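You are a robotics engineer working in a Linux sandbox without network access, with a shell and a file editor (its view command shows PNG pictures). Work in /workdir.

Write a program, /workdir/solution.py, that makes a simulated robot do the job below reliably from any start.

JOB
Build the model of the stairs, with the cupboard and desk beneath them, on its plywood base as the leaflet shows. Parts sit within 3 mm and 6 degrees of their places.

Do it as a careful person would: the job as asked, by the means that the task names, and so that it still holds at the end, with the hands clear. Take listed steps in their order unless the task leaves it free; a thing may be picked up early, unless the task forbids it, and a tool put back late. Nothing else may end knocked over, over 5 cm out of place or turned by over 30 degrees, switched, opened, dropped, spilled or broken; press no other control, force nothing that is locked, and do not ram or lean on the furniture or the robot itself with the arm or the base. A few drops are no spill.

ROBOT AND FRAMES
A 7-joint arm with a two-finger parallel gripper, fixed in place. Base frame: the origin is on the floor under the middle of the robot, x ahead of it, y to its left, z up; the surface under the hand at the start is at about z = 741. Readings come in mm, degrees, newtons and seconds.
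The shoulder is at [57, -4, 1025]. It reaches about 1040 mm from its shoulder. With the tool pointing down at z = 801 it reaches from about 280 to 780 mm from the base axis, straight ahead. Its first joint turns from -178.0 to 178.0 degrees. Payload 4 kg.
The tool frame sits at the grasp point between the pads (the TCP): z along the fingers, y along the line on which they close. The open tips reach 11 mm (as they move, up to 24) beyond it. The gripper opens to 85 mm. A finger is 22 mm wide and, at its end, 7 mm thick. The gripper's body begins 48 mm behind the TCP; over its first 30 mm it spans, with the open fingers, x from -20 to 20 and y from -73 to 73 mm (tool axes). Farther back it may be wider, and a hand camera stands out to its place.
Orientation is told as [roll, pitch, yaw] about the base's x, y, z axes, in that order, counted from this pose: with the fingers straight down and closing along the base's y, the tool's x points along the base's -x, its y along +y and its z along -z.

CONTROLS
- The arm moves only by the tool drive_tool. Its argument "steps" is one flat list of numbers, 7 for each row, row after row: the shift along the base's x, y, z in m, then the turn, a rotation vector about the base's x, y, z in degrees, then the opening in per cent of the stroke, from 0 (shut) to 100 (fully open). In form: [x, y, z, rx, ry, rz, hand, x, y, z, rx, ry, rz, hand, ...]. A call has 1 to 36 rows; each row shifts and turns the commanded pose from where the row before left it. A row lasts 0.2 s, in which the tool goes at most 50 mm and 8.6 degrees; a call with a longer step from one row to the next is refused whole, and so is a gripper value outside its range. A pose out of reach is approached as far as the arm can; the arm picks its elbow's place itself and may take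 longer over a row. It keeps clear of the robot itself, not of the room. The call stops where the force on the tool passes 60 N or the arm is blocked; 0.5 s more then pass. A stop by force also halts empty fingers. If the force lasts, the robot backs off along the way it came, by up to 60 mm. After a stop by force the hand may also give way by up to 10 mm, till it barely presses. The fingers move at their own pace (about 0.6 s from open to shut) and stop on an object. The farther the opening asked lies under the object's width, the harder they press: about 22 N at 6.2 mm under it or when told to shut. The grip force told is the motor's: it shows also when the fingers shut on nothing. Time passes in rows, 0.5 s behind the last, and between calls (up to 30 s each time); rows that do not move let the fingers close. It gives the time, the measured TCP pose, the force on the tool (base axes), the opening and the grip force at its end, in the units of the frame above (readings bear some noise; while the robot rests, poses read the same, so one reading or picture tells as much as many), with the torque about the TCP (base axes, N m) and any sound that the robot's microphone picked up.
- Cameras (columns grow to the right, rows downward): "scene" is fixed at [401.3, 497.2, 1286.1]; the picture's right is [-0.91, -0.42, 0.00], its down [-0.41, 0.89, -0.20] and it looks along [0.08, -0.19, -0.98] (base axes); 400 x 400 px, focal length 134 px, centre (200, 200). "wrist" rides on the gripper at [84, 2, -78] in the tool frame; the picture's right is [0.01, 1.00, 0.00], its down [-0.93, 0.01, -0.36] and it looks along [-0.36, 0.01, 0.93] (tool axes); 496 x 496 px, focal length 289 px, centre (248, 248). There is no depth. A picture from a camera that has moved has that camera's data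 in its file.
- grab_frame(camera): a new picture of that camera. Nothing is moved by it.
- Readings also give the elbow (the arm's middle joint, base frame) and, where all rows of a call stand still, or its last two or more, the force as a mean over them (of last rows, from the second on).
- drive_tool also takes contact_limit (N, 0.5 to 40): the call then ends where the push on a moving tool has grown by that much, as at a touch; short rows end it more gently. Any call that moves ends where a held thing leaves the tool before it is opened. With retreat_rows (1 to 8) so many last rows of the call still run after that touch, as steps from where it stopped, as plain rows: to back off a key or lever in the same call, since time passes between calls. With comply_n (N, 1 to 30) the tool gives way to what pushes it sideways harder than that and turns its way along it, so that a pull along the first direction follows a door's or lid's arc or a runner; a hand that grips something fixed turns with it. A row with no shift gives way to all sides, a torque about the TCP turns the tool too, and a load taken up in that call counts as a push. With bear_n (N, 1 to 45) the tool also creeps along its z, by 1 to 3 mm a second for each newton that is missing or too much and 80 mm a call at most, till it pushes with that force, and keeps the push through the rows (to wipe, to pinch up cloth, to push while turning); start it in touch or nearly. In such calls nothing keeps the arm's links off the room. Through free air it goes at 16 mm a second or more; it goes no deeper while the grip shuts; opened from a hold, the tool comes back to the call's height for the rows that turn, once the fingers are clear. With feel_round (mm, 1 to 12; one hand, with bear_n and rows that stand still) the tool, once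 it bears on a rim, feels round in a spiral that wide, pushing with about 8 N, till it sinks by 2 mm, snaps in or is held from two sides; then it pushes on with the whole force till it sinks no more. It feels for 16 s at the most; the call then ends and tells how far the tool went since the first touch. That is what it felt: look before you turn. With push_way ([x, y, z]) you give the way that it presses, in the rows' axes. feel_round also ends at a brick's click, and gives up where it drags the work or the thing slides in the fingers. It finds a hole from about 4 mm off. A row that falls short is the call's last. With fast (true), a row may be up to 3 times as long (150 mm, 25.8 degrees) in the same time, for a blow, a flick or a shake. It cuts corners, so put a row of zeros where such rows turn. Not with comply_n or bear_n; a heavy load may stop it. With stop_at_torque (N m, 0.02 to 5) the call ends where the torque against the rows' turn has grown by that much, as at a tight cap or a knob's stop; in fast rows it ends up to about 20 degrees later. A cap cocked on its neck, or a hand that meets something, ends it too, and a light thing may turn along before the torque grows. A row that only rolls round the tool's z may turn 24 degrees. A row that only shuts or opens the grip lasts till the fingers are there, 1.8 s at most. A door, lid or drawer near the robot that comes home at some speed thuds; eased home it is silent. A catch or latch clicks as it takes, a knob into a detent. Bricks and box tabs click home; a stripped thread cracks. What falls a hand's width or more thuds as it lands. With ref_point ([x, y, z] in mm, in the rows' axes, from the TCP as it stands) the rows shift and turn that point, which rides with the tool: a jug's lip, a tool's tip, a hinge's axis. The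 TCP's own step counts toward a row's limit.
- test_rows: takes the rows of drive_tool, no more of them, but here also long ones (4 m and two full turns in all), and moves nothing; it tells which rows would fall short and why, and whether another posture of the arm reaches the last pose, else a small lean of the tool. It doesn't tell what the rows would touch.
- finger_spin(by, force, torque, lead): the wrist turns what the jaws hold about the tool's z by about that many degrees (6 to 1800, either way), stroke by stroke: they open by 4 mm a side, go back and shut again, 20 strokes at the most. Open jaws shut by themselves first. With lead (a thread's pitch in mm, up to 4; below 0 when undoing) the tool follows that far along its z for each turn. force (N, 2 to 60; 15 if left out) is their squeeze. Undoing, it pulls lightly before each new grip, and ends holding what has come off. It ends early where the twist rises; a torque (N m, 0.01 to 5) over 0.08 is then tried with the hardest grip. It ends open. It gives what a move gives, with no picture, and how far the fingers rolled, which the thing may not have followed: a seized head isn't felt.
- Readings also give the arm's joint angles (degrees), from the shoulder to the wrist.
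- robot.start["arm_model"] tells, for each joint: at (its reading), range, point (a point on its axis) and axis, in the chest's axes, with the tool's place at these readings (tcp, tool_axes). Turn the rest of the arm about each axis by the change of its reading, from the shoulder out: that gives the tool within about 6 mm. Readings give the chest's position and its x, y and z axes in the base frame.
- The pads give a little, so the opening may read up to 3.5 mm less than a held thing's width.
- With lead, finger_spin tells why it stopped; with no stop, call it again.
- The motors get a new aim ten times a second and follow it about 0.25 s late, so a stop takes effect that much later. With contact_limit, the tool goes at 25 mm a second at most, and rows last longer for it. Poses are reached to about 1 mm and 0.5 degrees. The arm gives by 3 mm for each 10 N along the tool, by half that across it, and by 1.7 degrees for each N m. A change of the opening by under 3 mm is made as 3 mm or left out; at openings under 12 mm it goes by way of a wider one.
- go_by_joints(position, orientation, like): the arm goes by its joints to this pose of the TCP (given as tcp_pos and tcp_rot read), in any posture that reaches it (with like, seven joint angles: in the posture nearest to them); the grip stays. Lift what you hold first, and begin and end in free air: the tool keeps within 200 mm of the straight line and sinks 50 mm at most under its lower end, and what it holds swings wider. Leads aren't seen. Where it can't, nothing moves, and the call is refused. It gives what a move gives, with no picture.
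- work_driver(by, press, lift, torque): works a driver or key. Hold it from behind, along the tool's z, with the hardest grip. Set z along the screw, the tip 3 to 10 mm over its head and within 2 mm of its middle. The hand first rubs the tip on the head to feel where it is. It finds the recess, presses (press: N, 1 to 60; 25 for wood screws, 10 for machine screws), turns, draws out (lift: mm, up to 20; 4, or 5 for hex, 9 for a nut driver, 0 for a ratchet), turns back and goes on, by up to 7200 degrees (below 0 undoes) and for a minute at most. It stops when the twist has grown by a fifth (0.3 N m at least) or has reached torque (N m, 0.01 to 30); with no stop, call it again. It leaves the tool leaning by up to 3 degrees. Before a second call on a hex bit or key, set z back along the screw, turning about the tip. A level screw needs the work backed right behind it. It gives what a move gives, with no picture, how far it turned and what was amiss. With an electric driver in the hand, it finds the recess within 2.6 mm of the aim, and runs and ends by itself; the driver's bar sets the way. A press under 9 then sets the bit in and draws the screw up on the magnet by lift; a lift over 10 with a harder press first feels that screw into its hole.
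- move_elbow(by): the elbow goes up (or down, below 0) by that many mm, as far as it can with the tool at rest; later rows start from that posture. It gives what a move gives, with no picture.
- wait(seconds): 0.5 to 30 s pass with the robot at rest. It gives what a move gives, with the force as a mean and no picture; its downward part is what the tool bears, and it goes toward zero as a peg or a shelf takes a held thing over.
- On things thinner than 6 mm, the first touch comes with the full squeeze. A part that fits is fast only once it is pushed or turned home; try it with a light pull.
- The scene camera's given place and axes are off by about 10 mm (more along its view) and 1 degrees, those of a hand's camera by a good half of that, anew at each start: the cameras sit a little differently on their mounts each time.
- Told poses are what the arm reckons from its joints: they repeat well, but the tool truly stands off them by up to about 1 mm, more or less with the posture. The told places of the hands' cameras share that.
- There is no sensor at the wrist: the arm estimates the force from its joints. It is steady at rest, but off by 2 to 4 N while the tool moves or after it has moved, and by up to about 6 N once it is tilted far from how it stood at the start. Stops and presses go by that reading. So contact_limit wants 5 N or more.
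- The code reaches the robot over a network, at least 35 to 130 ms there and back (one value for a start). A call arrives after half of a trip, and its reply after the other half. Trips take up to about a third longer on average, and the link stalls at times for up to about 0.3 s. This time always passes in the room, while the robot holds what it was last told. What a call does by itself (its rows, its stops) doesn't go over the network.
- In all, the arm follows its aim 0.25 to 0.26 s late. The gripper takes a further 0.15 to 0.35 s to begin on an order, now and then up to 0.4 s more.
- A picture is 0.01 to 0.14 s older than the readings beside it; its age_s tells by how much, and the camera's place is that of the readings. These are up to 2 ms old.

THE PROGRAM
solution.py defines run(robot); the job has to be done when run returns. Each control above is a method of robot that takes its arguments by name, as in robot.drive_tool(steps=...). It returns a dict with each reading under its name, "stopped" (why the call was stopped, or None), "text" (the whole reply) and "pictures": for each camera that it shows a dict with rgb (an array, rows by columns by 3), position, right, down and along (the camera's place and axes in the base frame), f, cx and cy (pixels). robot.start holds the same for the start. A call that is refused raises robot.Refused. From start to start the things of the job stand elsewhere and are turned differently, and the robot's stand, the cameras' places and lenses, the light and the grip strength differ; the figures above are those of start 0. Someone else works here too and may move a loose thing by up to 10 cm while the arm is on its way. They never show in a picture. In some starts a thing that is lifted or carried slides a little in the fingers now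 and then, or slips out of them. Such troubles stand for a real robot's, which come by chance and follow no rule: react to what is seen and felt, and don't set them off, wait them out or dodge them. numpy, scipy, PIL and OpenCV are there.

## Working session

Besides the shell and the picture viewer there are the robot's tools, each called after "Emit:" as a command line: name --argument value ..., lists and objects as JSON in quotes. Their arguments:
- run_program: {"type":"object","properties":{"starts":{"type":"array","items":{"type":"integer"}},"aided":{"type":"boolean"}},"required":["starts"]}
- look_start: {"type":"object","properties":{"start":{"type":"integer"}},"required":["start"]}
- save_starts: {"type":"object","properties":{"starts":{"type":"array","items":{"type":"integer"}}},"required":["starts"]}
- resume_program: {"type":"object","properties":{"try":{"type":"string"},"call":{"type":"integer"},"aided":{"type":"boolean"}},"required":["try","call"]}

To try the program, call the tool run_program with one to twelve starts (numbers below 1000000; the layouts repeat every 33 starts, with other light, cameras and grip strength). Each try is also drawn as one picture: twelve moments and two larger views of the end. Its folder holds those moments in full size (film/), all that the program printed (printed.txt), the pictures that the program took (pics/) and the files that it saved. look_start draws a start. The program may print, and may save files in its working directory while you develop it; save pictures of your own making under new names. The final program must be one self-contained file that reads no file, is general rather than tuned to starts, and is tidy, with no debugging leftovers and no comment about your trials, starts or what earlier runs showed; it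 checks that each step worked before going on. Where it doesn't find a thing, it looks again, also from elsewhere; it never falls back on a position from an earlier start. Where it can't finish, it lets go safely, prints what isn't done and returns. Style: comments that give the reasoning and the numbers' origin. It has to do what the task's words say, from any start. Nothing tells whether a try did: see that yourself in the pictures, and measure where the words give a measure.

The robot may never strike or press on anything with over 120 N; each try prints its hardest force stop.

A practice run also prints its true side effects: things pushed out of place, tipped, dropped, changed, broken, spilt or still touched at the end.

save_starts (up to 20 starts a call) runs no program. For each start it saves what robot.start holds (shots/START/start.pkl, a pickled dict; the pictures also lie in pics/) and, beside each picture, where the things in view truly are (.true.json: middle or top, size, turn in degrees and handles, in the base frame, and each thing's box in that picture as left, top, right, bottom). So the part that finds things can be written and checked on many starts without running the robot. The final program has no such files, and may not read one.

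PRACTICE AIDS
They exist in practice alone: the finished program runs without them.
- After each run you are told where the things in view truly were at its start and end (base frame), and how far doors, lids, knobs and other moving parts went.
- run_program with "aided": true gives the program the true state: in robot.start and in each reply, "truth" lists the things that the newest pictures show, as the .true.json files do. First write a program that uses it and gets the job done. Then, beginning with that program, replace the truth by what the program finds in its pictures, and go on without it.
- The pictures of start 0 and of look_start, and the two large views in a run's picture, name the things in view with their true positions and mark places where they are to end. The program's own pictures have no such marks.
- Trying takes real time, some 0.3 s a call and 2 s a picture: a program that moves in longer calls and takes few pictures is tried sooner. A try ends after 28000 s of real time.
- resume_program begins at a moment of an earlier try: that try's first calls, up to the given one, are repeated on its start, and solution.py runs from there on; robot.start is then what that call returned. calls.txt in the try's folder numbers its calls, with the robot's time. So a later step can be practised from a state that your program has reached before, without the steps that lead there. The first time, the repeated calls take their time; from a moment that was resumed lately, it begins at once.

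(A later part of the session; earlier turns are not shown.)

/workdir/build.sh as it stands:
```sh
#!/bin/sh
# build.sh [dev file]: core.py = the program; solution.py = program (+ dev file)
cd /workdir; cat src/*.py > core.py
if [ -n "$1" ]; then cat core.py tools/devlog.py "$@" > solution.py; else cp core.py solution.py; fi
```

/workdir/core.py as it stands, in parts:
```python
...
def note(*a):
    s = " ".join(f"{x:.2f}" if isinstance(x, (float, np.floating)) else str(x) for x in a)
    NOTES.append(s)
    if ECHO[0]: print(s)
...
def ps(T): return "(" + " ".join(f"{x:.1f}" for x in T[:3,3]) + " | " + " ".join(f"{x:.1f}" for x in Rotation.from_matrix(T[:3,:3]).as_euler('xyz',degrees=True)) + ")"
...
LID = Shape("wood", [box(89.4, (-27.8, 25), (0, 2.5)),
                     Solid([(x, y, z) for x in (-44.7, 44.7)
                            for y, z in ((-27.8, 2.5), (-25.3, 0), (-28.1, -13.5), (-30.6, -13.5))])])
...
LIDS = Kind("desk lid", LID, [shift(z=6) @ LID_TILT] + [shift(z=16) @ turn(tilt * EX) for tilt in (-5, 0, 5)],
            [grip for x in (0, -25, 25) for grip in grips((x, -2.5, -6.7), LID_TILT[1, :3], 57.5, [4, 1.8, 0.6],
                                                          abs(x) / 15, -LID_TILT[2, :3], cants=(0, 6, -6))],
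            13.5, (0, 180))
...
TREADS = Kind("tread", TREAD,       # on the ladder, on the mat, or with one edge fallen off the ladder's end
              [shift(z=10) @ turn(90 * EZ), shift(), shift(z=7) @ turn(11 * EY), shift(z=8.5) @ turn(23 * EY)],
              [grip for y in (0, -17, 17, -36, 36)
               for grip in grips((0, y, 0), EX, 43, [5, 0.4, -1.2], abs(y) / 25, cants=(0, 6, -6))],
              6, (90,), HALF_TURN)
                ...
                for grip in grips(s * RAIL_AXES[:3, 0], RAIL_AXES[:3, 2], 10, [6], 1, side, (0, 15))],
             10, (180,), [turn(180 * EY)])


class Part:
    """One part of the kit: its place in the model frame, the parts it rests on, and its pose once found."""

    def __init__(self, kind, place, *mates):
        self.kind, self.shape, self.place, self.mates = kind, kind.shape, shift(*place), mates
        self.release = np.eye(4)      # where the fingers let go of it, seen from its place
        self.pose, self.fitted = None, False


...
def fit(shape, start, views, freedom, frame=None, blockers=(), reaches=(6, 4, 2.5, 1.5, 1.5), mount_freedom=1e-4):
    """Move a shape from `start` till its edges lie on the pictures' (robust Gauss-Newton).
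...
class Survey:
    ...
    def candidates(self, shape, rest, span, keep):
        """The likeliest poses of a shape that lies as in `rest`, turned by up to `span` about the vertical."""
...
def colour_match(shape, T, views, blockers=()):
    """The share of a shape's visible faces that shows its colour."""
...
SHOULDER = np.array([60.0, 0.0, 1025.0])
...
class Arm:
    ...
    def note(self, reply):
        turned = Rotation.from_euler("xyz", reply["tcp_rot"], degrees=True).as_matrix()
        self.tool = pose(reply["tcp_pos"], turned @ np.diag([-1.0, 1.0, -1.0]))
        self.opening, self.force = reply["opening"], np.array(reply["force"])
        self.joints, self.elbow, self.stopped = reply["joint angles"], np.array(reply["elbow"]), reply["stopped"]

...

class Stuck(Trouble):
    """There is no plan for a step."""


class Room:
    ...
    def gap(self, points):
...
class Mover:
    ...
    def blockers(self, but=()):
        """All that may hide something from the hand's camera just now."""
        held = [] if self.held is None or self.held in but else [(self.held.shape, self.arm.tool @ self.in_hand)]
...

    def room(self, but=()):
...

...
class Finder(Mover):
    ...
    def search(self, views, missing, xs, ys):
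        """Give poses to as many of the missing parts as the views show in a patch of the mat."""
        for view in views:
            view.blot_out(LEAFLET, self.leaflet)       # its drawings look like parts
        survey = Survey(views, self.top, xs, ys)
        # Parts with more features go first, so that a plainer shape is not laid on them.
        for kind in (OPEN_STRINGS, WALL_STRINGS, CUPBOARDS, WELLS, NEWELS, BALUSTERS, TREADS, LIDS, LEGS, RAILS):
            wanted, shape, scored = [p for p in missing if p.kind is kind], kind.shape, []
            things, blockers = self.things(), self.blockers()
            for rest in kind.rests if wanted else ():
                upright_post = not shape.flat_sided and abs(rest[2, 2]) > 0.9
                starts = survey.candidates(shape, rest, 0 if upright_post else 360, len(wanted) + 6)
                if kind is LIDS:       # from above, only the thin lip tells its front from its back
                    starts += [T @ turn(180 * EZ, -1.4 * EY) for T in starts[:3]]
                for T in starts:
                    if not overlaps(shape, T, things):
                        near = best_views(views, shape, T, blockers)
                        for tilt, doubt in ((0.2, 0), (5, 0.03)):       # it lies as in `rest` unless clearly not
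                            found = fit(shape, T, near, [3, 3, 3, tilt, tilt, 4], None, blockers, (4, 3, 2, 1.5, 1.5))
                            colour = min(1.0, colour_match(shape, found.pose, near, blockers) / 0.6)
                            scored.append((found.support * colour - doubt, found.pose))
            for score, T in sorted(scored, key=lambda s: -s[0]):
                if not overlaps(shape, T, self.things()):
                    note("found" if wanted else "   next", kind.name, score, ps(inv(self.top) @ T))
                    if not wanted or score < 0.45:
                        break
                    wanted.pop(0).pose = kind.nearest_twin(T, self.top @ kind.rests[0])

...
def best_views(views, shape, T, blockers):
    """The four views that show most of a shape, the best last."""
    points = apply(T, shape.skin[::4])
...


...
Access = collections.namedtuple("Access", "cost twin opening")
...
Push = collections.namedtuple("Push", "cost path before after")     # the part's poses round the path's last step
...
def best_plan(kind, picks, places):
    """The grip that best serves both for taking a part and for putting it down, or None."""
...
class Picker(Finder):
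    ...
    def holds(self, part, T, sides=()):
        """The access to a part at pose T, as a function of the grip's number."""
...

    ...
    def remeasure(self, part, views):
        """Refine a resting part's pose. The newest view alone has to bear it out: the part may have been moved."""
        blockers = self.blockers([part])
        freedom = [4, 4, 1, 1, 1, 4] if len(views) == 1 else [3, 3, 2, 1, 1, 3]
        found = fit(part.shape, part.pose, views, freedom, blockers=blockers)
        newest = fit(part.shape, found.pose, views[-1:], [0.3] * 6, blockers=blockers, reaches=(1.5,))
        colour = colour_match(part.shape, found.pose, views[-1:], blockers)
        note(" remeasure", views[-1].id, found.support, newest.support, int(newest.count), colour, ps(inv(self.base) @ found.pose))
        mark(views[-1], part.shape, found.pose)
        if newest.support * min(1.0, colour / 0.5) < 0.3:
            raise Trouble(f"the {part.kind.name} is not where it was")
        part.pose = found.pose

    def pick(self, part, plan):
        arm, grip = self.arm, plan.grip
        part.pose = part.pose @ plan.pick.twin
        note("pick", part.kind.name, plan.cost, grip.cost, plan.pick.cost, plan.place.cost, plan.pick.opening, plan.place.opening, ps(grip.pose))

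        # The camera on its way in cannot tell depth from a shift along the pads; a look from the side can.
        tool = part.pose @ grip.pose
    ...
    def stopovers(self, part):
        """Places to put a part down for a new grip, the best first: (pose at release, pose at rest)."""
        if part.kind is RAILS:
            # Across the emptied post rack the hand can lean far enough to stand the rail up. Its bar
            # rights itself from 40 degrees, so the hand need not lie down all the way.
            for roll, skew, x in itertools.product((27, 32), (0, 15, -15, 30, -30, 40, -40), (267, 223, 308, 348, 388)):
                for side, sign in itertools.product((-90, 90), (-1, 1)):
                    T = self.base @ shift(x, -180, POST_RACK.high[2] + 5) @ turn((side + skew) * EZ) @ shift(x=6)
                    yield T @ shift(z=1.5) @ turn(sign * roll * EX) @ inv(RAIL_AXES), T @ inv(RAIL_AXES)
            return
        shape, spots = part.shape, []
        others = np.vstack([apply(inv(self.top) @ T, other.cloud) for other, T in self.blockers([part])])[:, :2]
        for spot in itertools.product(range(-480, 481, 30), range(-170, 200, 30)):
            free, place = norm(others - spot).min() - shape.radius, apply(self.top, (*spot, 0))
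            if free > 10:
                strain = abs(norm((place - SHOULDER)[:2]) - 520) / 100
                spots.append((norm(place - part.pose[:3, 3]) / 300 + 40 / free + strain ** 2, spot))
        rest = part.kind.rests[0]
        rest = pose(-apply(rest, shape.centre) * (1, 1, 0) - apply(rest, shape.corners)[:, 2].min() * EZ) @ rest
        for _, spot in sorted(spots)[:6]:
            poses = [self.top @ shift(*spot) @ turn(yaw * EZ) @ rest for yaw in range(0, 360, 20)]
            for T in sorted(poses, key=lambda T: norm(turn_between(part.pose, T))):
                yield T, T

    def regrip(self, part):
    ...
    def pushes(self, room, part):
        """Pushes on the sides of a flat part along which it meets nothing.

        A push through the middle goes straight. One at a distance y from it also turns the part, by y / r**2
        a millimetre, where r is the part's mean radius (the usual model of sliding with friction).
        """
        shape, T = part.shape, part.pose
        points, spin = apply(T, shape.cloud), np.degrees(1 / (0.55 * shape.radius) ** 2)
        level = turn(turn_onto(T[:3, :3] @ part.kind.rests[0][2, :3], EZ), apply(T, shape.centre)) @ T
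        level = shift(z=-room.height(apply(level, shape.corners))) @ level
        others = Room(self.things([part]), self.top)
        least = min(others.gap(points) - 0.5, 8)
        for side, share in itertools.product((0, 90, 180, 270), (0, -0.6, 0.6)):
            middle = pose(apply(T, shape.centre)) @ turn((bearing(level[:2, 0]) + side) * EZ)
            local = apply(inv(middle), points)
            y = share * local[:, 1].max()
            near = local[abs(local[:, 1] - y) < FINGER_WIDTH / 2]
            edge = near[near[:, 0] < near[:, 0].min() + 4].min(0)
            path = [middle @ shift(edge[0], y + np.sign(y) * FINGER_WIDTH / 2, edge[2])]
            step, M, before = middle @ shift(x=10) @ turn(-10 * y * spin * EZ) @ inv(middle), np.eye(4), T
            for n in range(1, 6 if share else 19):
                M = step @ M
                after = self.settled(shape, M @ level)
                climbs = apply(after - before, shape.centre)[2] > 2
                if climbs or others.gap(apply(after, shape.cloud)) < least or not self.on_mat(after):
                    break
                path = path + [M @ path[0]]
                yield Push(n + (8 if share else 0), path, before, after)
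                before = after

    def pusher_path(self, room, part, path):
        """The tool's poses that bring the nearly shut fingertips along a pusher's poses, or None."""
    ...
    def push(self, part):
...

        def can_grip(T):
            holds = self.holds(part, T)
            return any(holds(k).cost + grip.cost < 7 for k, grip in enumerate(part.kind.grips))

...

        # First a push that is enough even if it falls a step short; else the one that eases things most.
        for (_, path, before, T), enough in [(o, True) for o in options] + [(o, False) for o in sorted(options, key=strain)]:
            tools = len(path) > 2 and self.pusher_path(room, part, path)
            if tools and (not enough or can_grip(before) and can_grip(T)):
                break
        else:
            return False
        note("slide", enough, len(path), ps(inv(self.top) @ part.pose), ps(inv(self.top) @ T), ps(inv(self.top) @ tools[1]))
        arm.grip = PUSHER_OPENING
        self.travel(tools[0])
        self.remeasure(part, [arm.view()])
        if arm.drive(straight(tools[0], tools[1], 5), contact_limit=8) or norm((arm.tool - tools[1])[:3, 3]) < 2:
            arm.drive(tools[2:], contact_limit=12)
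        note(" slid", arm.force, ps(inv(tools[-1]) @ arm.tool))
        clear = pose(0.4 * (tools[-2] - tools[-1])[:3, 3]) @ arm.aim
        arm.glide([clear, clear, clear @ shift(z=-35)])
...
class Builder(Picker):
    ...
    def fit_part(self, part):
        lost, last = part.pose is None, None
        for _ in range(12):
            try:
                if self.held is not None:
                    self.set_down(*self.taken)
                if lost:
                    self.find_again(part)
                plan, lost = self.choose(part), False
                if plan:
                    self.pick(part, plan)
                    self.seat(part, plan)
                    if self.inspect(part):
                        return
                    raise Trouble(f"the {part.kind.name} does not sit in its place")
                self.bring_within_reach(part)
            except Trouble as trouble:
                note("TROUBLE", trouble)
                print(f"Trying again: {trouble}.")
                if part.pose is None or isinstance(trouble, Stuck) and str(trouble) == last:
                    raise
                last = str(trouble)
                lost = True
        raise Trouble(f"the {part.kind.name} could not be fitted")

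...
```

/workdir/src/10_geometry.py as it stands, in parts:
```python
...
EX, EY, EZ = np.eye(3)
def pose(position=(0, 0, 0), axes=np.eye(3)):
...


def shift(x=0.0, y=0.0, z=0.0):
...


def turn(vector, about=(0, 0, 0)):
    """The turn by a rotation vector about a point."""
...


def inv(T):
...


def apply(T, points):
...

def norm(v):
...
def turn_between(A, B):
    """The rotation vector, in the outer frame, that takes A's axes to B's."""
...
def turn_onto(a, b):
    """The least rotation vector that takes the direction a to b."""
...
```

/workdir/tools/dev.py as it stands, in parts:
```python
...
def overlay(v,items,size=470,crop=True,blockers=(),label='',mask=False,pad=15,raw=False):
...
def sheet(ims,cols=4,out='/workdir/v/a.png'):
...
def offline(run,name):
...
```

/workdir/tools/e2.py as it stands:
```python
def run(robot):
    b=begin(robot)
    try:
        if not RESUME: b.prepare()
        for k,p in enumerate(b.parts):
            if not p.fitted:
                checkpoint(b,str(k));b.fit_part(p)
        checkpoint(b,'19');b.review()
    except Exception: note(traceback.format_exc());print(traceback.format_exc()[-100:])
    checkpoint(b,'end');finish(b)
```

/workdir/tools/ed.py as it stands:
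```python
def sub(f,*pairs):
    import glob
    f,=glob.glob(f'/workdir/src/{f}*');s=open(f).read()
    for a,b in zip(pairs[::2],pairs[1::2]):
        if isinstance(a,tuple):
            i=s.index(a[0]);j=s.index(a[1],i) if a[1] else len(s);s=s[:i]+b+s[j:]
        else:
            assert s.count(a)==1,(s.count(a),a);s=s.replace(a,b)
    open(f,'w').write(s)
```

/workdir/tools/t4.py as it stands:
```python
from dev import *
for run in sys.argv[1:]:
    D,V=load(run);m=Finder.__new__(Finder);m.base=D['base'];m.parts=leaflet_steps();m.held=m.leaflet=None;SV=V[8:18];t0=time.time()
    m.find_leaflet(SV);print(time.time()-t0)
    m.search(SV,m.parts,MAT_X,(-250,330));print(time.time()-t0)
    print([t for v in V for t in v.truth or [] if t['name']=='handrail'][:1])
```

```bash
cd /workdir/tools && python3 - <<'E'
from ed import sub
sub('80','''        points = apply(inv(self.base) @ level, shape.cloud)
        ground''','''        points = apply(inv(self.base) @ level, np.vstack([shape.cloud, shape.skin, shape.edges[:, 0]]))
        ground''','''        level = turn(turn_onto(T[:3, :3] @ part.kind.rests[0][2, :3], EZ), apply(T, shape.centre)) @ T
''','''        up = T[:3, :3] @ part.kind.rests[0][2, :3]
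        level = turn(turn_onto(up, EZ), apply(T, shape.centre)) @ T
''','''                climbs = apply(after - before, shape.centre)[2] > 2
''','''                climbs = apply(after - before, shape.centre)[2] > 2 or up @ middle[:3, 0] < -0.1
''')
E
cd ..; ./build.sh tools/e2.py; time python3 tools/t11.py -v 010_start12 010_start6  | grep -v "stopover\| slid"; python3 tools/t4.py 010_start0 | grep "lid\|^[0-9]"
```

```text
slide True 3 (397.8 -113.3 8.4 | -0.0 -23.3 88.6) (417.4 -113.2 6.6 | 3.8 -8.7 104.3) (331.6 -131.6 28.6 | -169.9 11.1 89.6)
slide True 3 (205.0 -112.8 8.3 | 0.0 -23.3 87.4) (204.0 -134.0 -0.0 | 0.0 0.0 87.4) (206.6 -77.1 38.3 | 180.0 -0.0 87.4)
010_start12 0:9.1 1:1.5 2:1.5 3:4.1 4:2.1 5:1.7 6:2.0 7:3.4 8:3.0 9:3.6 10:S3,3.9(6s) 11:S3,5.2 12:1.0 13:1.0 14:1.2 15:1.4 16:1.3 17:1.2 18:R4.1
slide True 3 (395.3 -113.7 8.5 | 0.1 -23.0 89.0) (375.1 -115.0 6.9 | -0.0 -17.9 105.0) (461.7 -92.4 33.7 | 180.0 0.0 -1.0)
slide True 3 (375.1 -115.0 6.9 | -0.0 -17.9 105.0) (394.8 -111.3 8.0 | 2.0 -16.6 88.4) (305.4 -110.0 35.4 | 180.0 -0.0 -165.0)
010_start6 0:1.3 1:1.0 2:1.5 3:1.9 4:2.5 5:2.2 6:1.7 7:3.5 8:2.9 9:5.8 10:8.7 11:S3,S3,5.9(8s) 12:1.0 13:1.0 14:1.0 15:1.0 16:1.2 17:1.0 18:R3.7
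2.2934932708740234
found desk lid 0.71 (-407.0 -203.9 15.8 | -4.9 -0.0 83.4)
   next desk lid 0.28 (401.6 -110.4 0.3 | -26.8 0.0 -179.1)
26.99315333366394
real	0m32.236s
user	0m32.296s
sys	0m0.092s
```

```bash
cd /workdir/tools && cat > t12.py <<'E'
from dev import *
b,D,V=offline('010_start0','0');p=b.parts[3];bl=b.blockers([p]);ims=[]
for views in (best_views(V[8:18],LID,p.pose,bl),V[48:49],V[48:50]):
  for T in (p.pose,p.pose@turn(180*EZ,-1.4*EY)):
    f=fit(LID,T,views,[3,3,3,5,5,4],None,bl,(4,3,2,1.5,1.5));print([v.id for v in views],f.support,f.count,colour_match(LID,f.pose,views,bl),ps(inv(b.top)@f.pose))
    if len(views)==4: ims+=[overlay(v,[(LID,f.pose)],300,blockers=bl,label=str(v.id)) for v in views]
sheet(ims,4)
E
python3 t12.py
```

```text
[17, 12, 9, 10] 0.7364679471716957 305.87663062196026 0.9525760878539796 (-407.2 -204.0 15.5 | -3.8 -0.3 83.4)
[17, 12, 9, 10] 0.7008291372992929 320.8874078601506 0.9960416646988586 (-404.3 -204.2 16.2 | 4.8 0.4 -96.6)
[48] 0.7336284975693883 121.52871402327823 0.9920461208778704 (-406.2 -204.5 16.3 | -5.6 0.2 83.4)
[48] 0.8560059746596225 126.41598688542508 0.9924221334778909 (-403.6 -204.8 16.6 | 6.1 -0.2 -96.6)
[48, 49] 0.6759664662978586 245.3993233582562 0.9941538128090158 (-406.8 -204.2 16.4 | -5.5 -0.4 83.6)
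[48, 49] 0.7809516904854994 235.28537784974384 0.9954092993068429 (-404.0 -204.5 16.7 | 5.9 0.4 -96.4)
```

View /workdir/v/a.png

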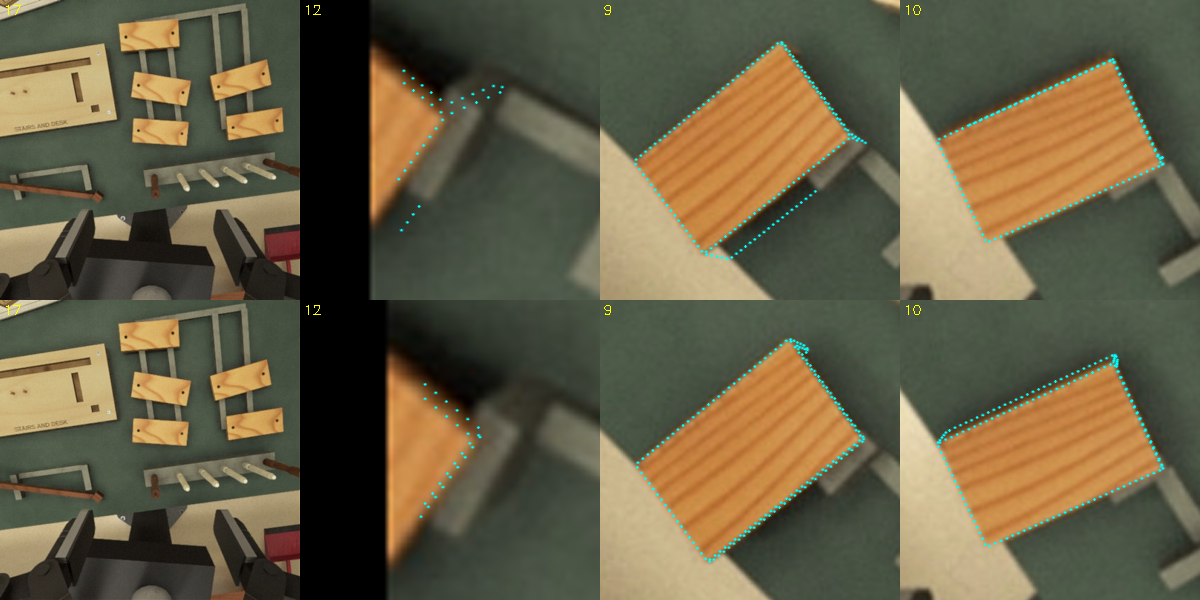

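```bash
cd /workdir/tools && python3 - <<'E'
from ed import sub
sub('70','''                starts = survey.candidates(shape, rest, 0 if upright_post else 360, len(wanted) + 6)
                if kind is LIDS:       # from above, only the thin lip tells its front from its back
                    starts += [T @ turn(180 * EZ, -1.4 * EY) for T in starts[:3]]
                for T in starts:
''','''                for T in survey.candidates(shape, rest, 0 if upright_post else 360, len(wanted) + 6):
''')
sub('80',('        def can_grip(T)','        note("slide"'),'''        def grip_cost(T):
            plan = best_plan(part.kind, self.holds(part, T), lambda k: Access(0, None, None))
            return plan.cost if plan else np.inf

        def strain(option):
            reach = norm((option.after[:3, 3] - SHOULDER)[:2])
            return abs(reach - 550) / 5 - room.gap(apply(option.after, part.shape.cloud)) - option.cost

        # Best is a push that is enough even if it falls a step short; next, the one that eases things most.
        cost, tools, T = np.inf, None, None
        for option in options:
            way = option.cost + 2 < cost and self.pusher_path(room, part, option.path)
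            if way:
                total = grip_cost(option.before)
                total = 1000 + strain(option) if np.isinf(total) else option.cost + max(total, grip_cost(option.after))
                if total < cost:
                    cost, tools, T = total, way, option.after
        if tools is None:
            return False
''','note("slide", enough, len(path),','note("slide", cost < 500, len(tools) - 3,',
'''                yield Push(n + (8 if share else 0), path, before, after)
''','''                if n in (2, 3, 5, 8, 12, 18):
                    # Where a part is turned or ends propped up, the outcome is less sure.
                    yield Push(n / 5 + 1.5 * abs(share) + norm(turn_between(M @ level, after)) / 10, path, before, after)
''','''            for T in sorted(poses, key=lambda T: norm(turn_between(part.pose, T))):
                yield T, T
''','''            for T in sorted(poses, key=lambda T: norm(turn_between(part.pose, T))):
                yield shift(z=drop) @ T, T
''','''        for _, spot in sorted(spots)[:6]:
''','''        # A flat part that was taken deep between a rack's bars has to fall the last few millimetres.
        for drop, (_, spot) in itertools.product((0, 7) if part.kind in FLAT_KINDS else (0,), sorted(spots)[:6]):
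''','''        part.pose = found.pose

    def pick''','''        part.pose = found.pose
        if part.kind is LIDS and len(views) == 1:      # from above, its thin lip hardly tells its front from its back
            other = fit(LID, found.pose @ turn(180 * EZ, -1.4 * EY), views, freedom, blockers=blockers)
            if other.support * colour_match(LID, other.pose, views, blockers) > found.support * colour + 0.04:
                part.pose = other.pose
                raise Replan("the desk lid lies the other way round")

    def pick''')
sub('25','''class Part:''','''FLAT_KINDS = (TREADS, LIDS)


class Part:''','''             10, (180,), [turn(180 * EY)])


FLAT''','''             10, (180,), [turn(180 * EY)])
FLAT''')
sub('60','''class Stuck(''','''class Replan(Trouble):
    """A part lies otherwise than was thought, and its pose has been put right."""


class Stuck(''')
sub('90','''                lost = True
''','''                lost = not isinstance(trouble, Replan)
''')
E
cd ..; ./build.sh tools/e2.py; time python3 tools/t11.py -v 010_start12 010_start6 010_start0:end | grep -v "stopover\| slid"
```

```text
slide True 5 (397.8 -113.3 8.4 | -0.0 -23.3 88.6) (351.0 -99.8 10.0 | 0.0 -0.0 48.6) (466.9 -129.3 27.5 | -178.5 -25.0 -91.7)
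slide True 2 (205.0 -112.8 8.3 | 0.0 -23.3 87.4) (204.0 -134.0 -0.0 | 0.0 0.0 87.4) (206.6 -77.1 38.3 | 180.0 -0.0 87.4)
010_start12 0:9.1 1:1.5 2:1.5 3:4.1 4:2.1 5:1.7 6:2.0 7:3.4 8:3.0 9:3.6 10:S5,1.8 11:S2,5.2(7s) 12:1.0 13:1.0 14:1.2 15:1.4 16:1.3 17:1.2 18:R4.1
010_start6 0:1.3 1:1.0 2:1.5 3:1.9 4:2.5 5:2.2 6:1.7 7:3.5 8:2.9 9:5.8 10:8.7 11:R1.6 12:1.0 13:1.0 14:1.0 15:1.0 16:1.2 17:1.0 18:R3.7
slide True 8 (376.6 -134.6 0.4 | 0.0 0.0 91.4) (456.5 -132.7 0.0 | 0.0 0.0 91.4) (312.0 -132.9 28.6 | -167.1 7.6 92.3)
010_start0:end 10:4.1 11:S8,2.1 12:1.1 13:1.1 14:1.2 15:1.3 16:1.2 17:1.2 18:R4.0
real	0m36.019s
user	0m36.005s
sys	0m0.108s
```

Emit:
run_program --starts '[1,6,12,3,4,5]' --aided true

```text
start 1: the program ran to its end; ended at 828 s after 433 calls; force stops 0; side effects: none; picture: runs/011_start1/film.png
truly, at the start (base frame, mm): model cupboard middle [798.0, 181.0, 760.0], turned -21.0 degrees; model desk leg middle [441.0, 30.0, 759.0], turned -127.0 degrees; model desk well middle [459.0, 264.0, 739.0], turned -28.0 degrees; model desk lid middle [658.0, 191.0, 735.0], turned -4.0 degrees; wall string middle [533.0, 141.0, 817.0], turned -4.0 degrees; open string middle [529.0, 86.0, 814.0], turned -4.0 degrees; stair tread middle [409.0, -347.0, 745.0], turned -21.0 degrees; newel post middle [339.0, -316.0, 790.0], turned -94.0 degrees; stair tread middle [405.0, -484.0, 745.0], turned -12.0 degrees; baluster middle [333.0, -403.0, 784.0], turned -94.0 degrees; stair tread middle [493.0, -351.0, 745.0], turned 0.0 degrees; baluster middle [330.0, -443.0, 784.0], turned -94.0 degrees; stair tread middle [492.0, -474.0, 745.0], turned 14.0 degrees; baluster middle [327.0, -483.0, 784.0], turned -94.0 degrees; stair tread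 middle [563.0, -372.0, 745.0], turned 0.0 degrees; baluster middle [324.0, -523.0, 784.0], turned -94.0 degrees
truly, at the end (base frame, mm): model cupboard middle [534.0, -123.0, 778.0], turned -94.0 degrees; model desk leg middle [527.0, -218.0, 769.0], turned -94.0 degrees; model desk lid middle [527.0, -182.0, 799.0], turned -94.0 degrees; wall string middle [573.0, -132.0, 824.0], turned -94.0 degrees; open string middle [494.0, -127.0, 821.0], turned -94.0 degrees; stair tread middle [535.0, -108.0, 825.0], turned -94.0 degrees; newel post middle [501.0, -25.0, 812.0], turned 41.0 degrees; stair tread middle [541.0, -28.0, 773.0], turned -94.0 degrees; baluster middle [489.0, -185.0, 910.0], turned -34.0 degrees; stair tread middle [529.0, -188.0, 877.0], turned -94.0 degrees; baluster middle [492.0, -144.0, 884.0], turned -34.0 degrees; stair tread middle [532.0, -148.0, 851.0], turned -94.0 degrees; baluster middle [495.0, -105.0, 858.0], turned -35.0 degrees; stair tread middle [538.0, -68.0, 799.0], turned 86.0 degrees; baluster middle [498.0, -65.0, 832.0], turned -34.0 degrees; stair tread middle [526.0, -227.0, 903.0], turned -94.0 degrees
Trying again: the tread slipped out of the fingers.

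start 6: the program ran to its end; ended at 786 s after 418 calls; force stops 0; side effects: none; picture: runs/011_start6/film.png
truly, at the start (base frame, mm): model cupboard middle [146.0, 490.0, 759.0], turned -92.0 degrees; model desk leg middle [204.0, 435.0, 758.0], turned -37.0 degrees; model desk well middle [143.0, 689.0, 738.0], turned 127.0 degrees; model desk lid middle [83.0, 584.0, 744.0], turned 118.0 degrees; wall string middle [259.0, 622.0, 815.0], turned 48.0 degrees; open string middle [300.0, 586.0, 813.0], turned 48.0 degrees; stair tread middle [582.0, 223.0, 744.0], turned 53.0 degrees; newel post middle [628.0, 78.0, 789.0], turned -42.0 degrees; stair tread middle [692.0, 108.0, 742.0], turned 47.0 degrees; baluster middle [537.0, 159.0, 783.0], turned -42.0 degrees; stair tread middle [659.0, 295.0, 744.0], turned 45.0 degrees; baluster middle [598.0, 104.0, 783.0], turned -42.0 degrees; stair tread middle [724.0, 168.0, 744.0], turned 42.0 degrees; baluster middle [503.0, 190.0, 783.0], turned -42.0 degrees; stair tread middle [708.0, 422.0, 734.0], turned 62.0 degrees; baluster middle [658.0, 51.0, 783.0], turned -42.0 degrees
truly, at the end (base frame, mm): model desk leg middle [540.0, 399.0, 768.0], turned -42.0 degrees; model desk well middle [513.0, 422.0, 796.0], turned 138.0 degrees; model desk lid middle [511.0, 420.0, 798.0], turned -42.0 degrees; wall string middle [501.0, 487.0, 822.0], turned -42.0 degrees; open string middle [447.0, 427.0, 820.0], turned -42.0 degrees; stair tread middle [398.0, 525.0, 772.0], turned -42.0 degrees; newel post middle [635.0, 210.0, 738.0], turned 130.0 degrees; stair tread middle [547.0, 392.0, 902.0], turned -42.0 degrees; stair tread middle [427.0, 499.0, 798.0], turned -42.0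 degrees; stair tread middle [457.0, 472.0, 824.0], turned -42.0 degrees; stair tread middle [517.0, 418.0, 876.0], turned 138.0 degrees; stair tread middle [487.0, 445.0, 850.0], turned 138.0 degrees; handrail middle [356.0, 349.0, 749.0], turned -74.0 degrees
Trying again: the desk well is not where it was.
Trying again: the newel post slipped out of the fingers.
Trying again: the newel post cannot be found.
Trouble(f"the {part.kind.name} cannot be found")
<run_path>.Trouble: the newel post cannot be found

start 12: the program ran to its end; ended at 914 s after 466 calls; force stops 0; side effects: none; picture: runs/011_start12/film.png
truly, at the start (base frame, mm): model cupboard middle [650.0, 432.0, 761.0], turned 62.0 degrees; model desk leg middle [338.0, 264.0, 760.0], turned -80.0 degrees; model desk well middle [423.0, 444.0, 740.0], turned 121.0 degrees; model desk lid middle [520.0, 569.0, 736.0], turned -176.0 degrees; wall string middle [509.0, 368.0, 818.0], turned -2.0 degrees; open string middle [508.0, 313.0, 815.0], turned -2.0 degrees; stair tread middle [401.0, -104.0, 744.0], turned -4.0 degrees; newel post middle [332.0, -185.0, 791.0], turned -92.0 degrees; stair tread middle [395.0, -297.0, 744.0], turned -3.0 degrees; baluster middle [335.0, -97.0, 785.0], turned -92.0 degrees; stair tread middle [495.0, -132.0, 746.0], turned -7.0 degrees; stair tread middle [493.0, -256.0, 746.0], turned -9.0 degrees; stair tread middle [585.0, -146.0, 746.0], turned -6.0 degrees; stair tread middle [659.0, -224.0, 736.0], turned 7.0 degrees; newel post middle [334.0, -143.0, 791.0], turned -92.0 degrees; handrail middle [358.0, 97.0, 751.0], turned -122.0 degrees
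truly, at the end (base frame, mm): model cupboard middle [521.0, 103.0, 779.0], turned -92.0 degrees; model desk leg middle [519.0, 9.0, 770.0], turned -92.0 degrees; model desk well middle [520.0, 44.0, 798.0], turned 88.0 degrees; model desk lid middle [517.0, 44.0, 800.0], turned -92.0 degrees; wall string middle [561.0, 96.0, 825.0], turned -92.0 degrees; open string middle [481.0, 99.0, 822.0], turned -92.0 degrees; stair tread middle [519.0, 40.0, 878.0], turned -92.0 degrees; newel post middle [484.0, 201.0, 813.0], turned 44.0 degrees; stair tread middle [518.0, 0.0, 904.0], turned -92.0 degrees; baluster middle [480.0, 41.0, 911.0], turned -47.0 degrees; stair tread middle [521.0, 80.0, 852.0], turned -92.0 degrees; baluster middle [480.0, 81.0, 885.0], turned -32.0 degrees; stair tread middle [522.0, 120.0, 826.0], turned -92.0 degrees; baluster middle [482.0, 121.0, 859.0], turned -47.0 degrees; stair tread middle [523.0, 160.0, 800.0], turned -92.0 degrees; baluster middle [483.0, 161.0, 833.0], turned -47.0 degrees

start 3: the program ran to its end; ended at 252 s after 145 calls; force stops 0; side effects: none; picture: runs/011_start3/film.png
truly, at the start (base frame, mm): model cupboard middle [437.0, 553.0, 770.0], turned -31.0 degrees; model desk leg middle [178.0, 468.0, 769.0], turned -25.0 degrees; model desk well middle [122.0, 734.0, 749.0], turned 67.0 degrees; model desk lid middle [362.0, 793.0, 745.0], turned -112.0 degrees; wall string middle [210.0, 623.0, 827.0], turned 40.0 degrees; open string middle [269.0, 584.0, 823.0], turned 34.0 degrees; stair tread middle [487.0, 211.0, 755.0], turned 51.0 degrees; newel post middle [473.0, 62.0, 801.0], turned -50.0 degrees; stair tread middle [562.0, 82.0, 755.0], turned 45.0 degrees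; baluster middle [447.0, 93.0, 795.0], turned -50.0 degrees; stair tread middle [552.0, 249.0, 755.0], turned 35.0 degrees; baluster middle [420.0, 125.0, 795.0], turned -50.0 degrees; stair tread middle [631.0, 134.0, 755.0], turned 38.0 degrees; baluster middle [391.0, 160.0, 795.0], turned -50.0 degrees; stair tread middle [605.0, 295.0, 755.0], turned 33.0 degrees; baluster middle [525.0, 1.0, 795.0], turned -50.0 degrees
truly, at the end (base frame, mm): model cupboard middle [396.0, 434.0, 788.0], turned -49.0 degrees; model desk well middle [434.0, 389.0, 807.0], turned 130.0 degrees; model desk lid middle [362.0, 793.0, 745.0], turned -112.0 degrees; wall string middle [210.0, 623.0, 827.0], turned 40.0 degrees; open string middle [269.0, 584.0, 823.0], turned 34.0 degrees; stair tread middle [487.0, 211.0, 755.0], turned 51.0 degrees; newel post middle [473.0, 62.0, 801.0], turned -50.0 degrees; stair tread middle [562.0, 82.0, 755.0], turned 45.0 degrees; stair tread middle [552.0, 249.0, 755.0], turned 35.0 degrees; stair tread middle [631.0, 134.0, 755.0], turned 38.0 degrees; stair tread middle [605.0, 295.0, 755.0], turned 33.0 degrees; baluster middle [525.0, 1.0, 795.0], turned -50.0 degrees; stair tread middle [691.0, 205.0, 755.0], turned 24.0 degrees; newel post middle [499.0, 32.0, 801.0], turned -50.0 degrees; handrail middle [285.0, 327.0, 760.0], turned -84.0 degrees; stair model leaflet middle [617.0, 589.0, 875.0], turned -43.0 degrees
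Trying again: the desk lid lies where the hand cannot take it.
Trying again: the desk lid lies where the hand cannot take it.
s where the hand cannot take it")
<run_path>.Stuck: the desk lid lies where the hand cannot take it

start 4: the program ran to its end; ended at 593 s after 325 calls; force stops 0; side effects: none; picture: runs/011_start4/film.png
truly, at the start (base frame, mm): model cupboard middle [791.0, 471.0, 765.0], turned 68.0 degrees; model desk leg middle [354.0, 260.0, 764.0], turned -79.0 degrees; model desk well middle [619.0, 439.0, 744.0], turned -101.0 degrees; model desk lid middle [367.0, 447.0, 750.0], turned -127.0 degrees; wall string middle [538.0, 292.0, 822.0], turned 2.0 degrees; open string middle [536.0, 347.0, 819.0], turned 2.0 degrees; stair tread middle [475.0, -95.0, 746.0], turned 4.0 degrees; newel post middle [389.0, -127.0, 796.0], turned -88.0 degrees; stair tread middle [494.0, -306.0, 750.0], turned 2.0 degrees; baluster middle [391.0, -215.0, 790.0], turned -88.0 degrees; stair tread middle [556.0, -141.0, 750.0], turned -1.0 degrees; baluster middle [392.0, -255.0, 790.0], turned -88.0 degrees; stair tread middle [575.0, -296.0, 750.0], turned 10.0 degrees; baluster middle [390.0, -173.0, 790.0], turned -88.0 degrees; stair tread middle [638.0, -137.0, 750.0], turned 19.0 degrees; baluster middle [395.0, -335.0, 790.0], turned -88.0 degrees
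truly, at the end (base frame, mm): model desk leg middle [566.0, -11.0, 775.0], turned -88.0 degrees; model desk well middle [564.0, 24.0, 803.0], turned 92.0 degrees; model desk lid middle [561.0, 24.0, 805.0], turned -88.0 degrees; wall string middle [604.0, 79.0, 829.0], turned -89.0 degrees; open string middle [524.0, 77.0, 826.0], turned -88.0 degrees; stair tread middle [563.0, 99.0, 830.0], turned 92.0 degrees; newel post middle [389.0, -127.0, 796.0], turned -88.0 degrees; stair tread middle [564.0, 60.0, 856.0], turned -89.0 degrees; baluster middle [449.0, -87.0, 742.0], turned 97.0 degrees; stair tread middle [561.0, 180.0, 778.0], turned -88.0 degrees; baluster middle [392.0, -255.0, 790.0], turned -88.0 degrees; stair tread middle [562.0, 140.0, 804.0], turned -89.0 degrees; baluster middle [390.0, -173.0, 790.0], turned -88.0 degrees; stair tread middle [566.0, -21.0, 908.0], turned -88.0 degrees; baluster middle [395.0, -335.0, 790.0], turned -88.0 degrees; stair tread middle [565.0, 20.0, 882.0], turned -88.0 degrees
Trying again: the baluster slipped out of the fingers.
Trying again: the baluster cannot be found.
e Trouble(f"the {part.kind.name} cannot be found")
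<run_path>.Trouble: the baluster cannot be found

start 5: the program ran to its end; ended at 759 s after 415 calls; force stops 0; side effects: sm rail on the floor; picture: runs/011_start5/film.png
truly, at the start (base frame, mm): model cupboard middle [167.0, 731.0, 772.0], turned -138.0 degrees; model desk leg middle [76.0, 387.0, 771.0], turned -22.0 degrees; model desk well middle [77.0, 644.0, 751.0], turned -129.0 degrees; model desk lid middle [-24.0, 518.0, 756.0], turned -107.0 degrees; wall string middle [185.0, 541.0, 828.0], turned -127.0 degrees; open string middle [114.0, 579.0, 823.0], turned -127.0 degrees; stair tread middle [496.0, 215.0, 757.0], turned 68.0 degrees; newel post middle [488.0, 109.0, 802.0], turned -37.0 degrees; stair tread middle [600.0, 131.0, 757.0], turned 40.0 degrees; baluster middle [418.0, 162.0, 796.0], turned -37.0 degrees; stair tread middle [565.0, 278.0, 757.0], turned 59.0 degrees; baluster middle [455.0, 134.0, 796.0], turned -37.0 degrees; stair tread middle [645.0, 171.0, 757.0], turned 39.0 degrees; baluster middle [552.0, 60.0, 796.0], turned -37.0 degrees; stair tread middle [596.0, 347.0, 757.0], turned 67.0 degrees; baluster middle [584.0, 36.0, 796.0], turned -37.0 degrees
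truly, at the end (base frame, mm): model desk leg middle [438.0, 373.0, 781.0], turned -37.0 degrees; model desk well middle [410.0, 394.0, 809.0], turned 143.0 degrees; model desk lid middle [409.0, 392.0, 811.0], turned -37.0 degrees; wall string middle [392.0, 458.0, 835.0], turned -37.0 degrees; open string middle [344.0, 395.0, 833.0], turned -37.0 degrees; stair tread middle [382.0, 416.0, 863.0], turned -38.0 degrees; newel post middle [421.0, 336.0, 954.0], turned 8.0 degrees; stair tread middle [286.0, 488.0, 785.0], turned -37.0 degrees; stair tread middle [350.0, 440.0, 837.0], turned -37.0 degrees; baluster middle [390.0, 360.0, 922.0], turned 7.0 degrees; stair tread middle [318.0, 464.0, 811.0], turned -38.0 degrees; stair tread middle [446.0, 367.0, 915.0], turned -38.0 degrees; baluster middle [326.0, 408.0, 870.0], turned 8.0 degrees; stair tread middle [414.0, 392.0, 889.0], turned -38.0 degrees; newel post middle [262.0, 457.0, 824.0], turned 113.0 degrees; stair model leaflet middle [563.0, 555.0, 876.0], turned -35.0 degrees
Trying again: the handrail is not where it was.
Trying again: the handrail cannot be found.
e Trouble(f"the {part.kind.name} cannot be found")
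<run_path>.Trouble: the handrail cannot be found
```

```bash
cd /workdir; python3 tools/sm.py 011; grep -h "REVIEW" runs/011_start12/notes.txt | cut -c1-130; grep -h -B3 "left the tool" runs/011*/notes.txt | cut -c1-140
```

```text
011_start1 found 19 min 0.68 false 0.51 | 3:~38. 7:[out of the fingers]. 18:R~134~135.. 19: end:845 review sup 0.62 off 1.1 rot 1.1
011_start12 found 19 min 0.56 false 0.5 | 10:SSR.. 11:S. 18:R~145.~150. 19: end:922 review sup 0.52 off 1.2 rot 1.4
011_start3 found 19 min 0.61 false 0.49 | 0:........... 3:[hand cannot take it][hand cannot take it] end:295
011_start4 found 19 min 0.6 false 0.52 | 0:~21. 1:....... 12:[out of the fingers][baluster cannot be found] !!<run_path>.Trouble: the baluster cannot be found end:592
011_start5 found 19 min 0.56 false 0.43 | 18:R~128~129.[not where it was][handrail cannot be found] !!<run_path>.Trouble: the handrail cannot be found end:778
011_start6 found 19 min 0.63 false 0.5 | 1:~27.. 2:[not where it was]. 11:R.. 17:[out of the fingers][post cannot be found] !!<run_path>.Trouble: the newel post cannot be found end:801
REVIEW cupboard 0.59 142 (0.0 0.2 1.0 | 0.2 -0.1 0.3) TRUE [-0.2 -0.3  0.9] foot 0.9 tilt 0
REVIEW desk leg 0.57 63 (-0.6 0.2 -0.0 | -0.1 -0.1 -0.7) TRUE [0.7 0.1 0.9] foot 0.9 tilt 0
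REVIEW desk well 0.52 42 (-0.4 0.1 0.5 | 0.0 -0.4 0.1) TRUE [ 0.6 -0.1  0.9] foot 0.9 tilt 0
REVIEW desk lid 0.58 208 (-0.1 0.1 0.9 | -0.2 0.1 0.1) TRUE [ 0.4 -0.2  1.4] foot 1.4 tilt 0
REVIEW wall string 0.54 236 (0.1 -0.8 0.1 | -0.3 -0.1 -0.3) TRUE [-0.  -0.1  0.9] foot 0.9 tilt 0
REVIEW open string 0.83 622 (-0.3 0.1 0.3 | -0.0 0.0 0.2) TRUE [-0.   0.5  0.9] foot 0.9 tilt 0
REVIEW tread 0.61 265 (-0.0 -0.1 0.6 | -0.2 -0.0 0.4) TRUE [ -1.2 -39.3  26.9] foot 26.9 tilt 0
REVIEW tread 0.63 265 (-0.3 0.3 0.5 | -0.2 0.3 -0.6) TRUE [0.1 0.7 0.9] foot 0.9 tilt 0
REVIEW tread 0.61 270 (-0.4 0.6 0.3 | -0.2 -0.0 -0.3) TRUE [0.3 0.7 0.9] foot 0.9 tilt 0
REVIEW tread 0.57 261 (-0.6 0.6 0.2 | -0.3 -0.0 -0.4) TRUE [0.5 0.7 0.9] foot 0.9 tilt 0
REVIEW tread 0.57 300 (-0.7 0.7 0.1 | -0.1 -0.1 -0.0) TRUE [-0.2  0.7  0.9] foot 0.9 tilt 0
REVIEW tread 0.62 354 (-0.5 0.6 -0.1 | -0.3 -0.1 -0.3) TRUE [-0.   0.6  0.9] foot 0.9 tilt 0
REVIEW baluster 0.69 299 (-0.5 -0.5 1.0 | -0.1 0.3 -0.0) TRUE [0.  0.5 0.4] foot 0.9 tilt 0
REVIEW baluster 0.70 304 (-0.4 -0.3 0.6 | 0.0 0.1 -0.0) TRUE [0.3 0.5 0.4] foot 0.9 tilt 0
REVIEW baluster 0.68 313 (-0.4 0.1 0.3 | 0.2 -0.0 0.0) TRUE [-0.5  0.4  0.4] foot 0.9 tilt 0
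REVIEW baluster 0.68 320 (-0.6 0.5 0.2 | 0.2 0.2 0.0) TRUE [0.7 0.4 0.4] foot 0.9 tilt 0
REVIEW newel post 0.72 283 (0.0 -0.1 0.6 | -0.1 0.1 -0.0) TRUE [-0.2  0.5  0.4] foot 0.9 tilt 0
REVIEW newel post 0.83 266 (-0.4 0.3 0.4 | -0.0 0.1 0.0) TRUE [   6.   200.4 -129.6] foot -129.1 tilt 0
REVIEW handrail 0.66 586 (0.4 0.3 0.4 | -1.2 0.0 -0.8) 
 at (0.0 -0.4 0.3 | -0.2 -0.0 -0.2) [0.6 0.1 1.4]
 shut 42.80 (-0.1 -0.5 -0.6 | -0.2 -0.0 -0.2) [0.5 0.  1.5] 58.80
 held 62 0.90 102 (0.3 0.1 0.6 | 0.1 0.1 0.2) 42.80 TRUE [-0.   0.5  0.8] foot 1.1 tilt 0
  [179] drive_tool stopped in row 4: the held thing left the tool; the commanded pose is now the measured one
--
 at (0.2 -0.4 0.6 | 0.1 -0.0 0.2) [-0.5  1.4  0.3]
 shut 9.30 (0.2 -0.4 0.4 | 0.1 -0.0 0.2) [-0.6  1.4  0.4] 95.20
 held 98 0.71 53 (-0.0 -0.1 -0.1 | -0.3 0.0 -0.0) 9.30 TRUE [-0.5  0.4  0.6] foot 0.1 tilt 0
  [298] drive_tool heard: thud / stopped in row 14: the held thing left the tool; the commanded pose is now the measured one
--
 at (-0.4 0.0 0.4 | 0.1 -0.1 -0.2) [-0.1  1.5  0.2]
 shut 14.00 (0.2 0.7 -0.2 | -0.2 -0.1 -0.1) [ 0.5  1.1 -1.2] 71.70
 held 132 0.65 78 (-0.0 0.3 0.2 | 0.5 0.0 0.0) 14.00 TRUE [-0.2  0.2  1.1] foot 0.6 tilt 0
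  [391] drive_tool heard: thud / stopped in row 11: the held thing left the tool; the commanded pose is now the measured one
```

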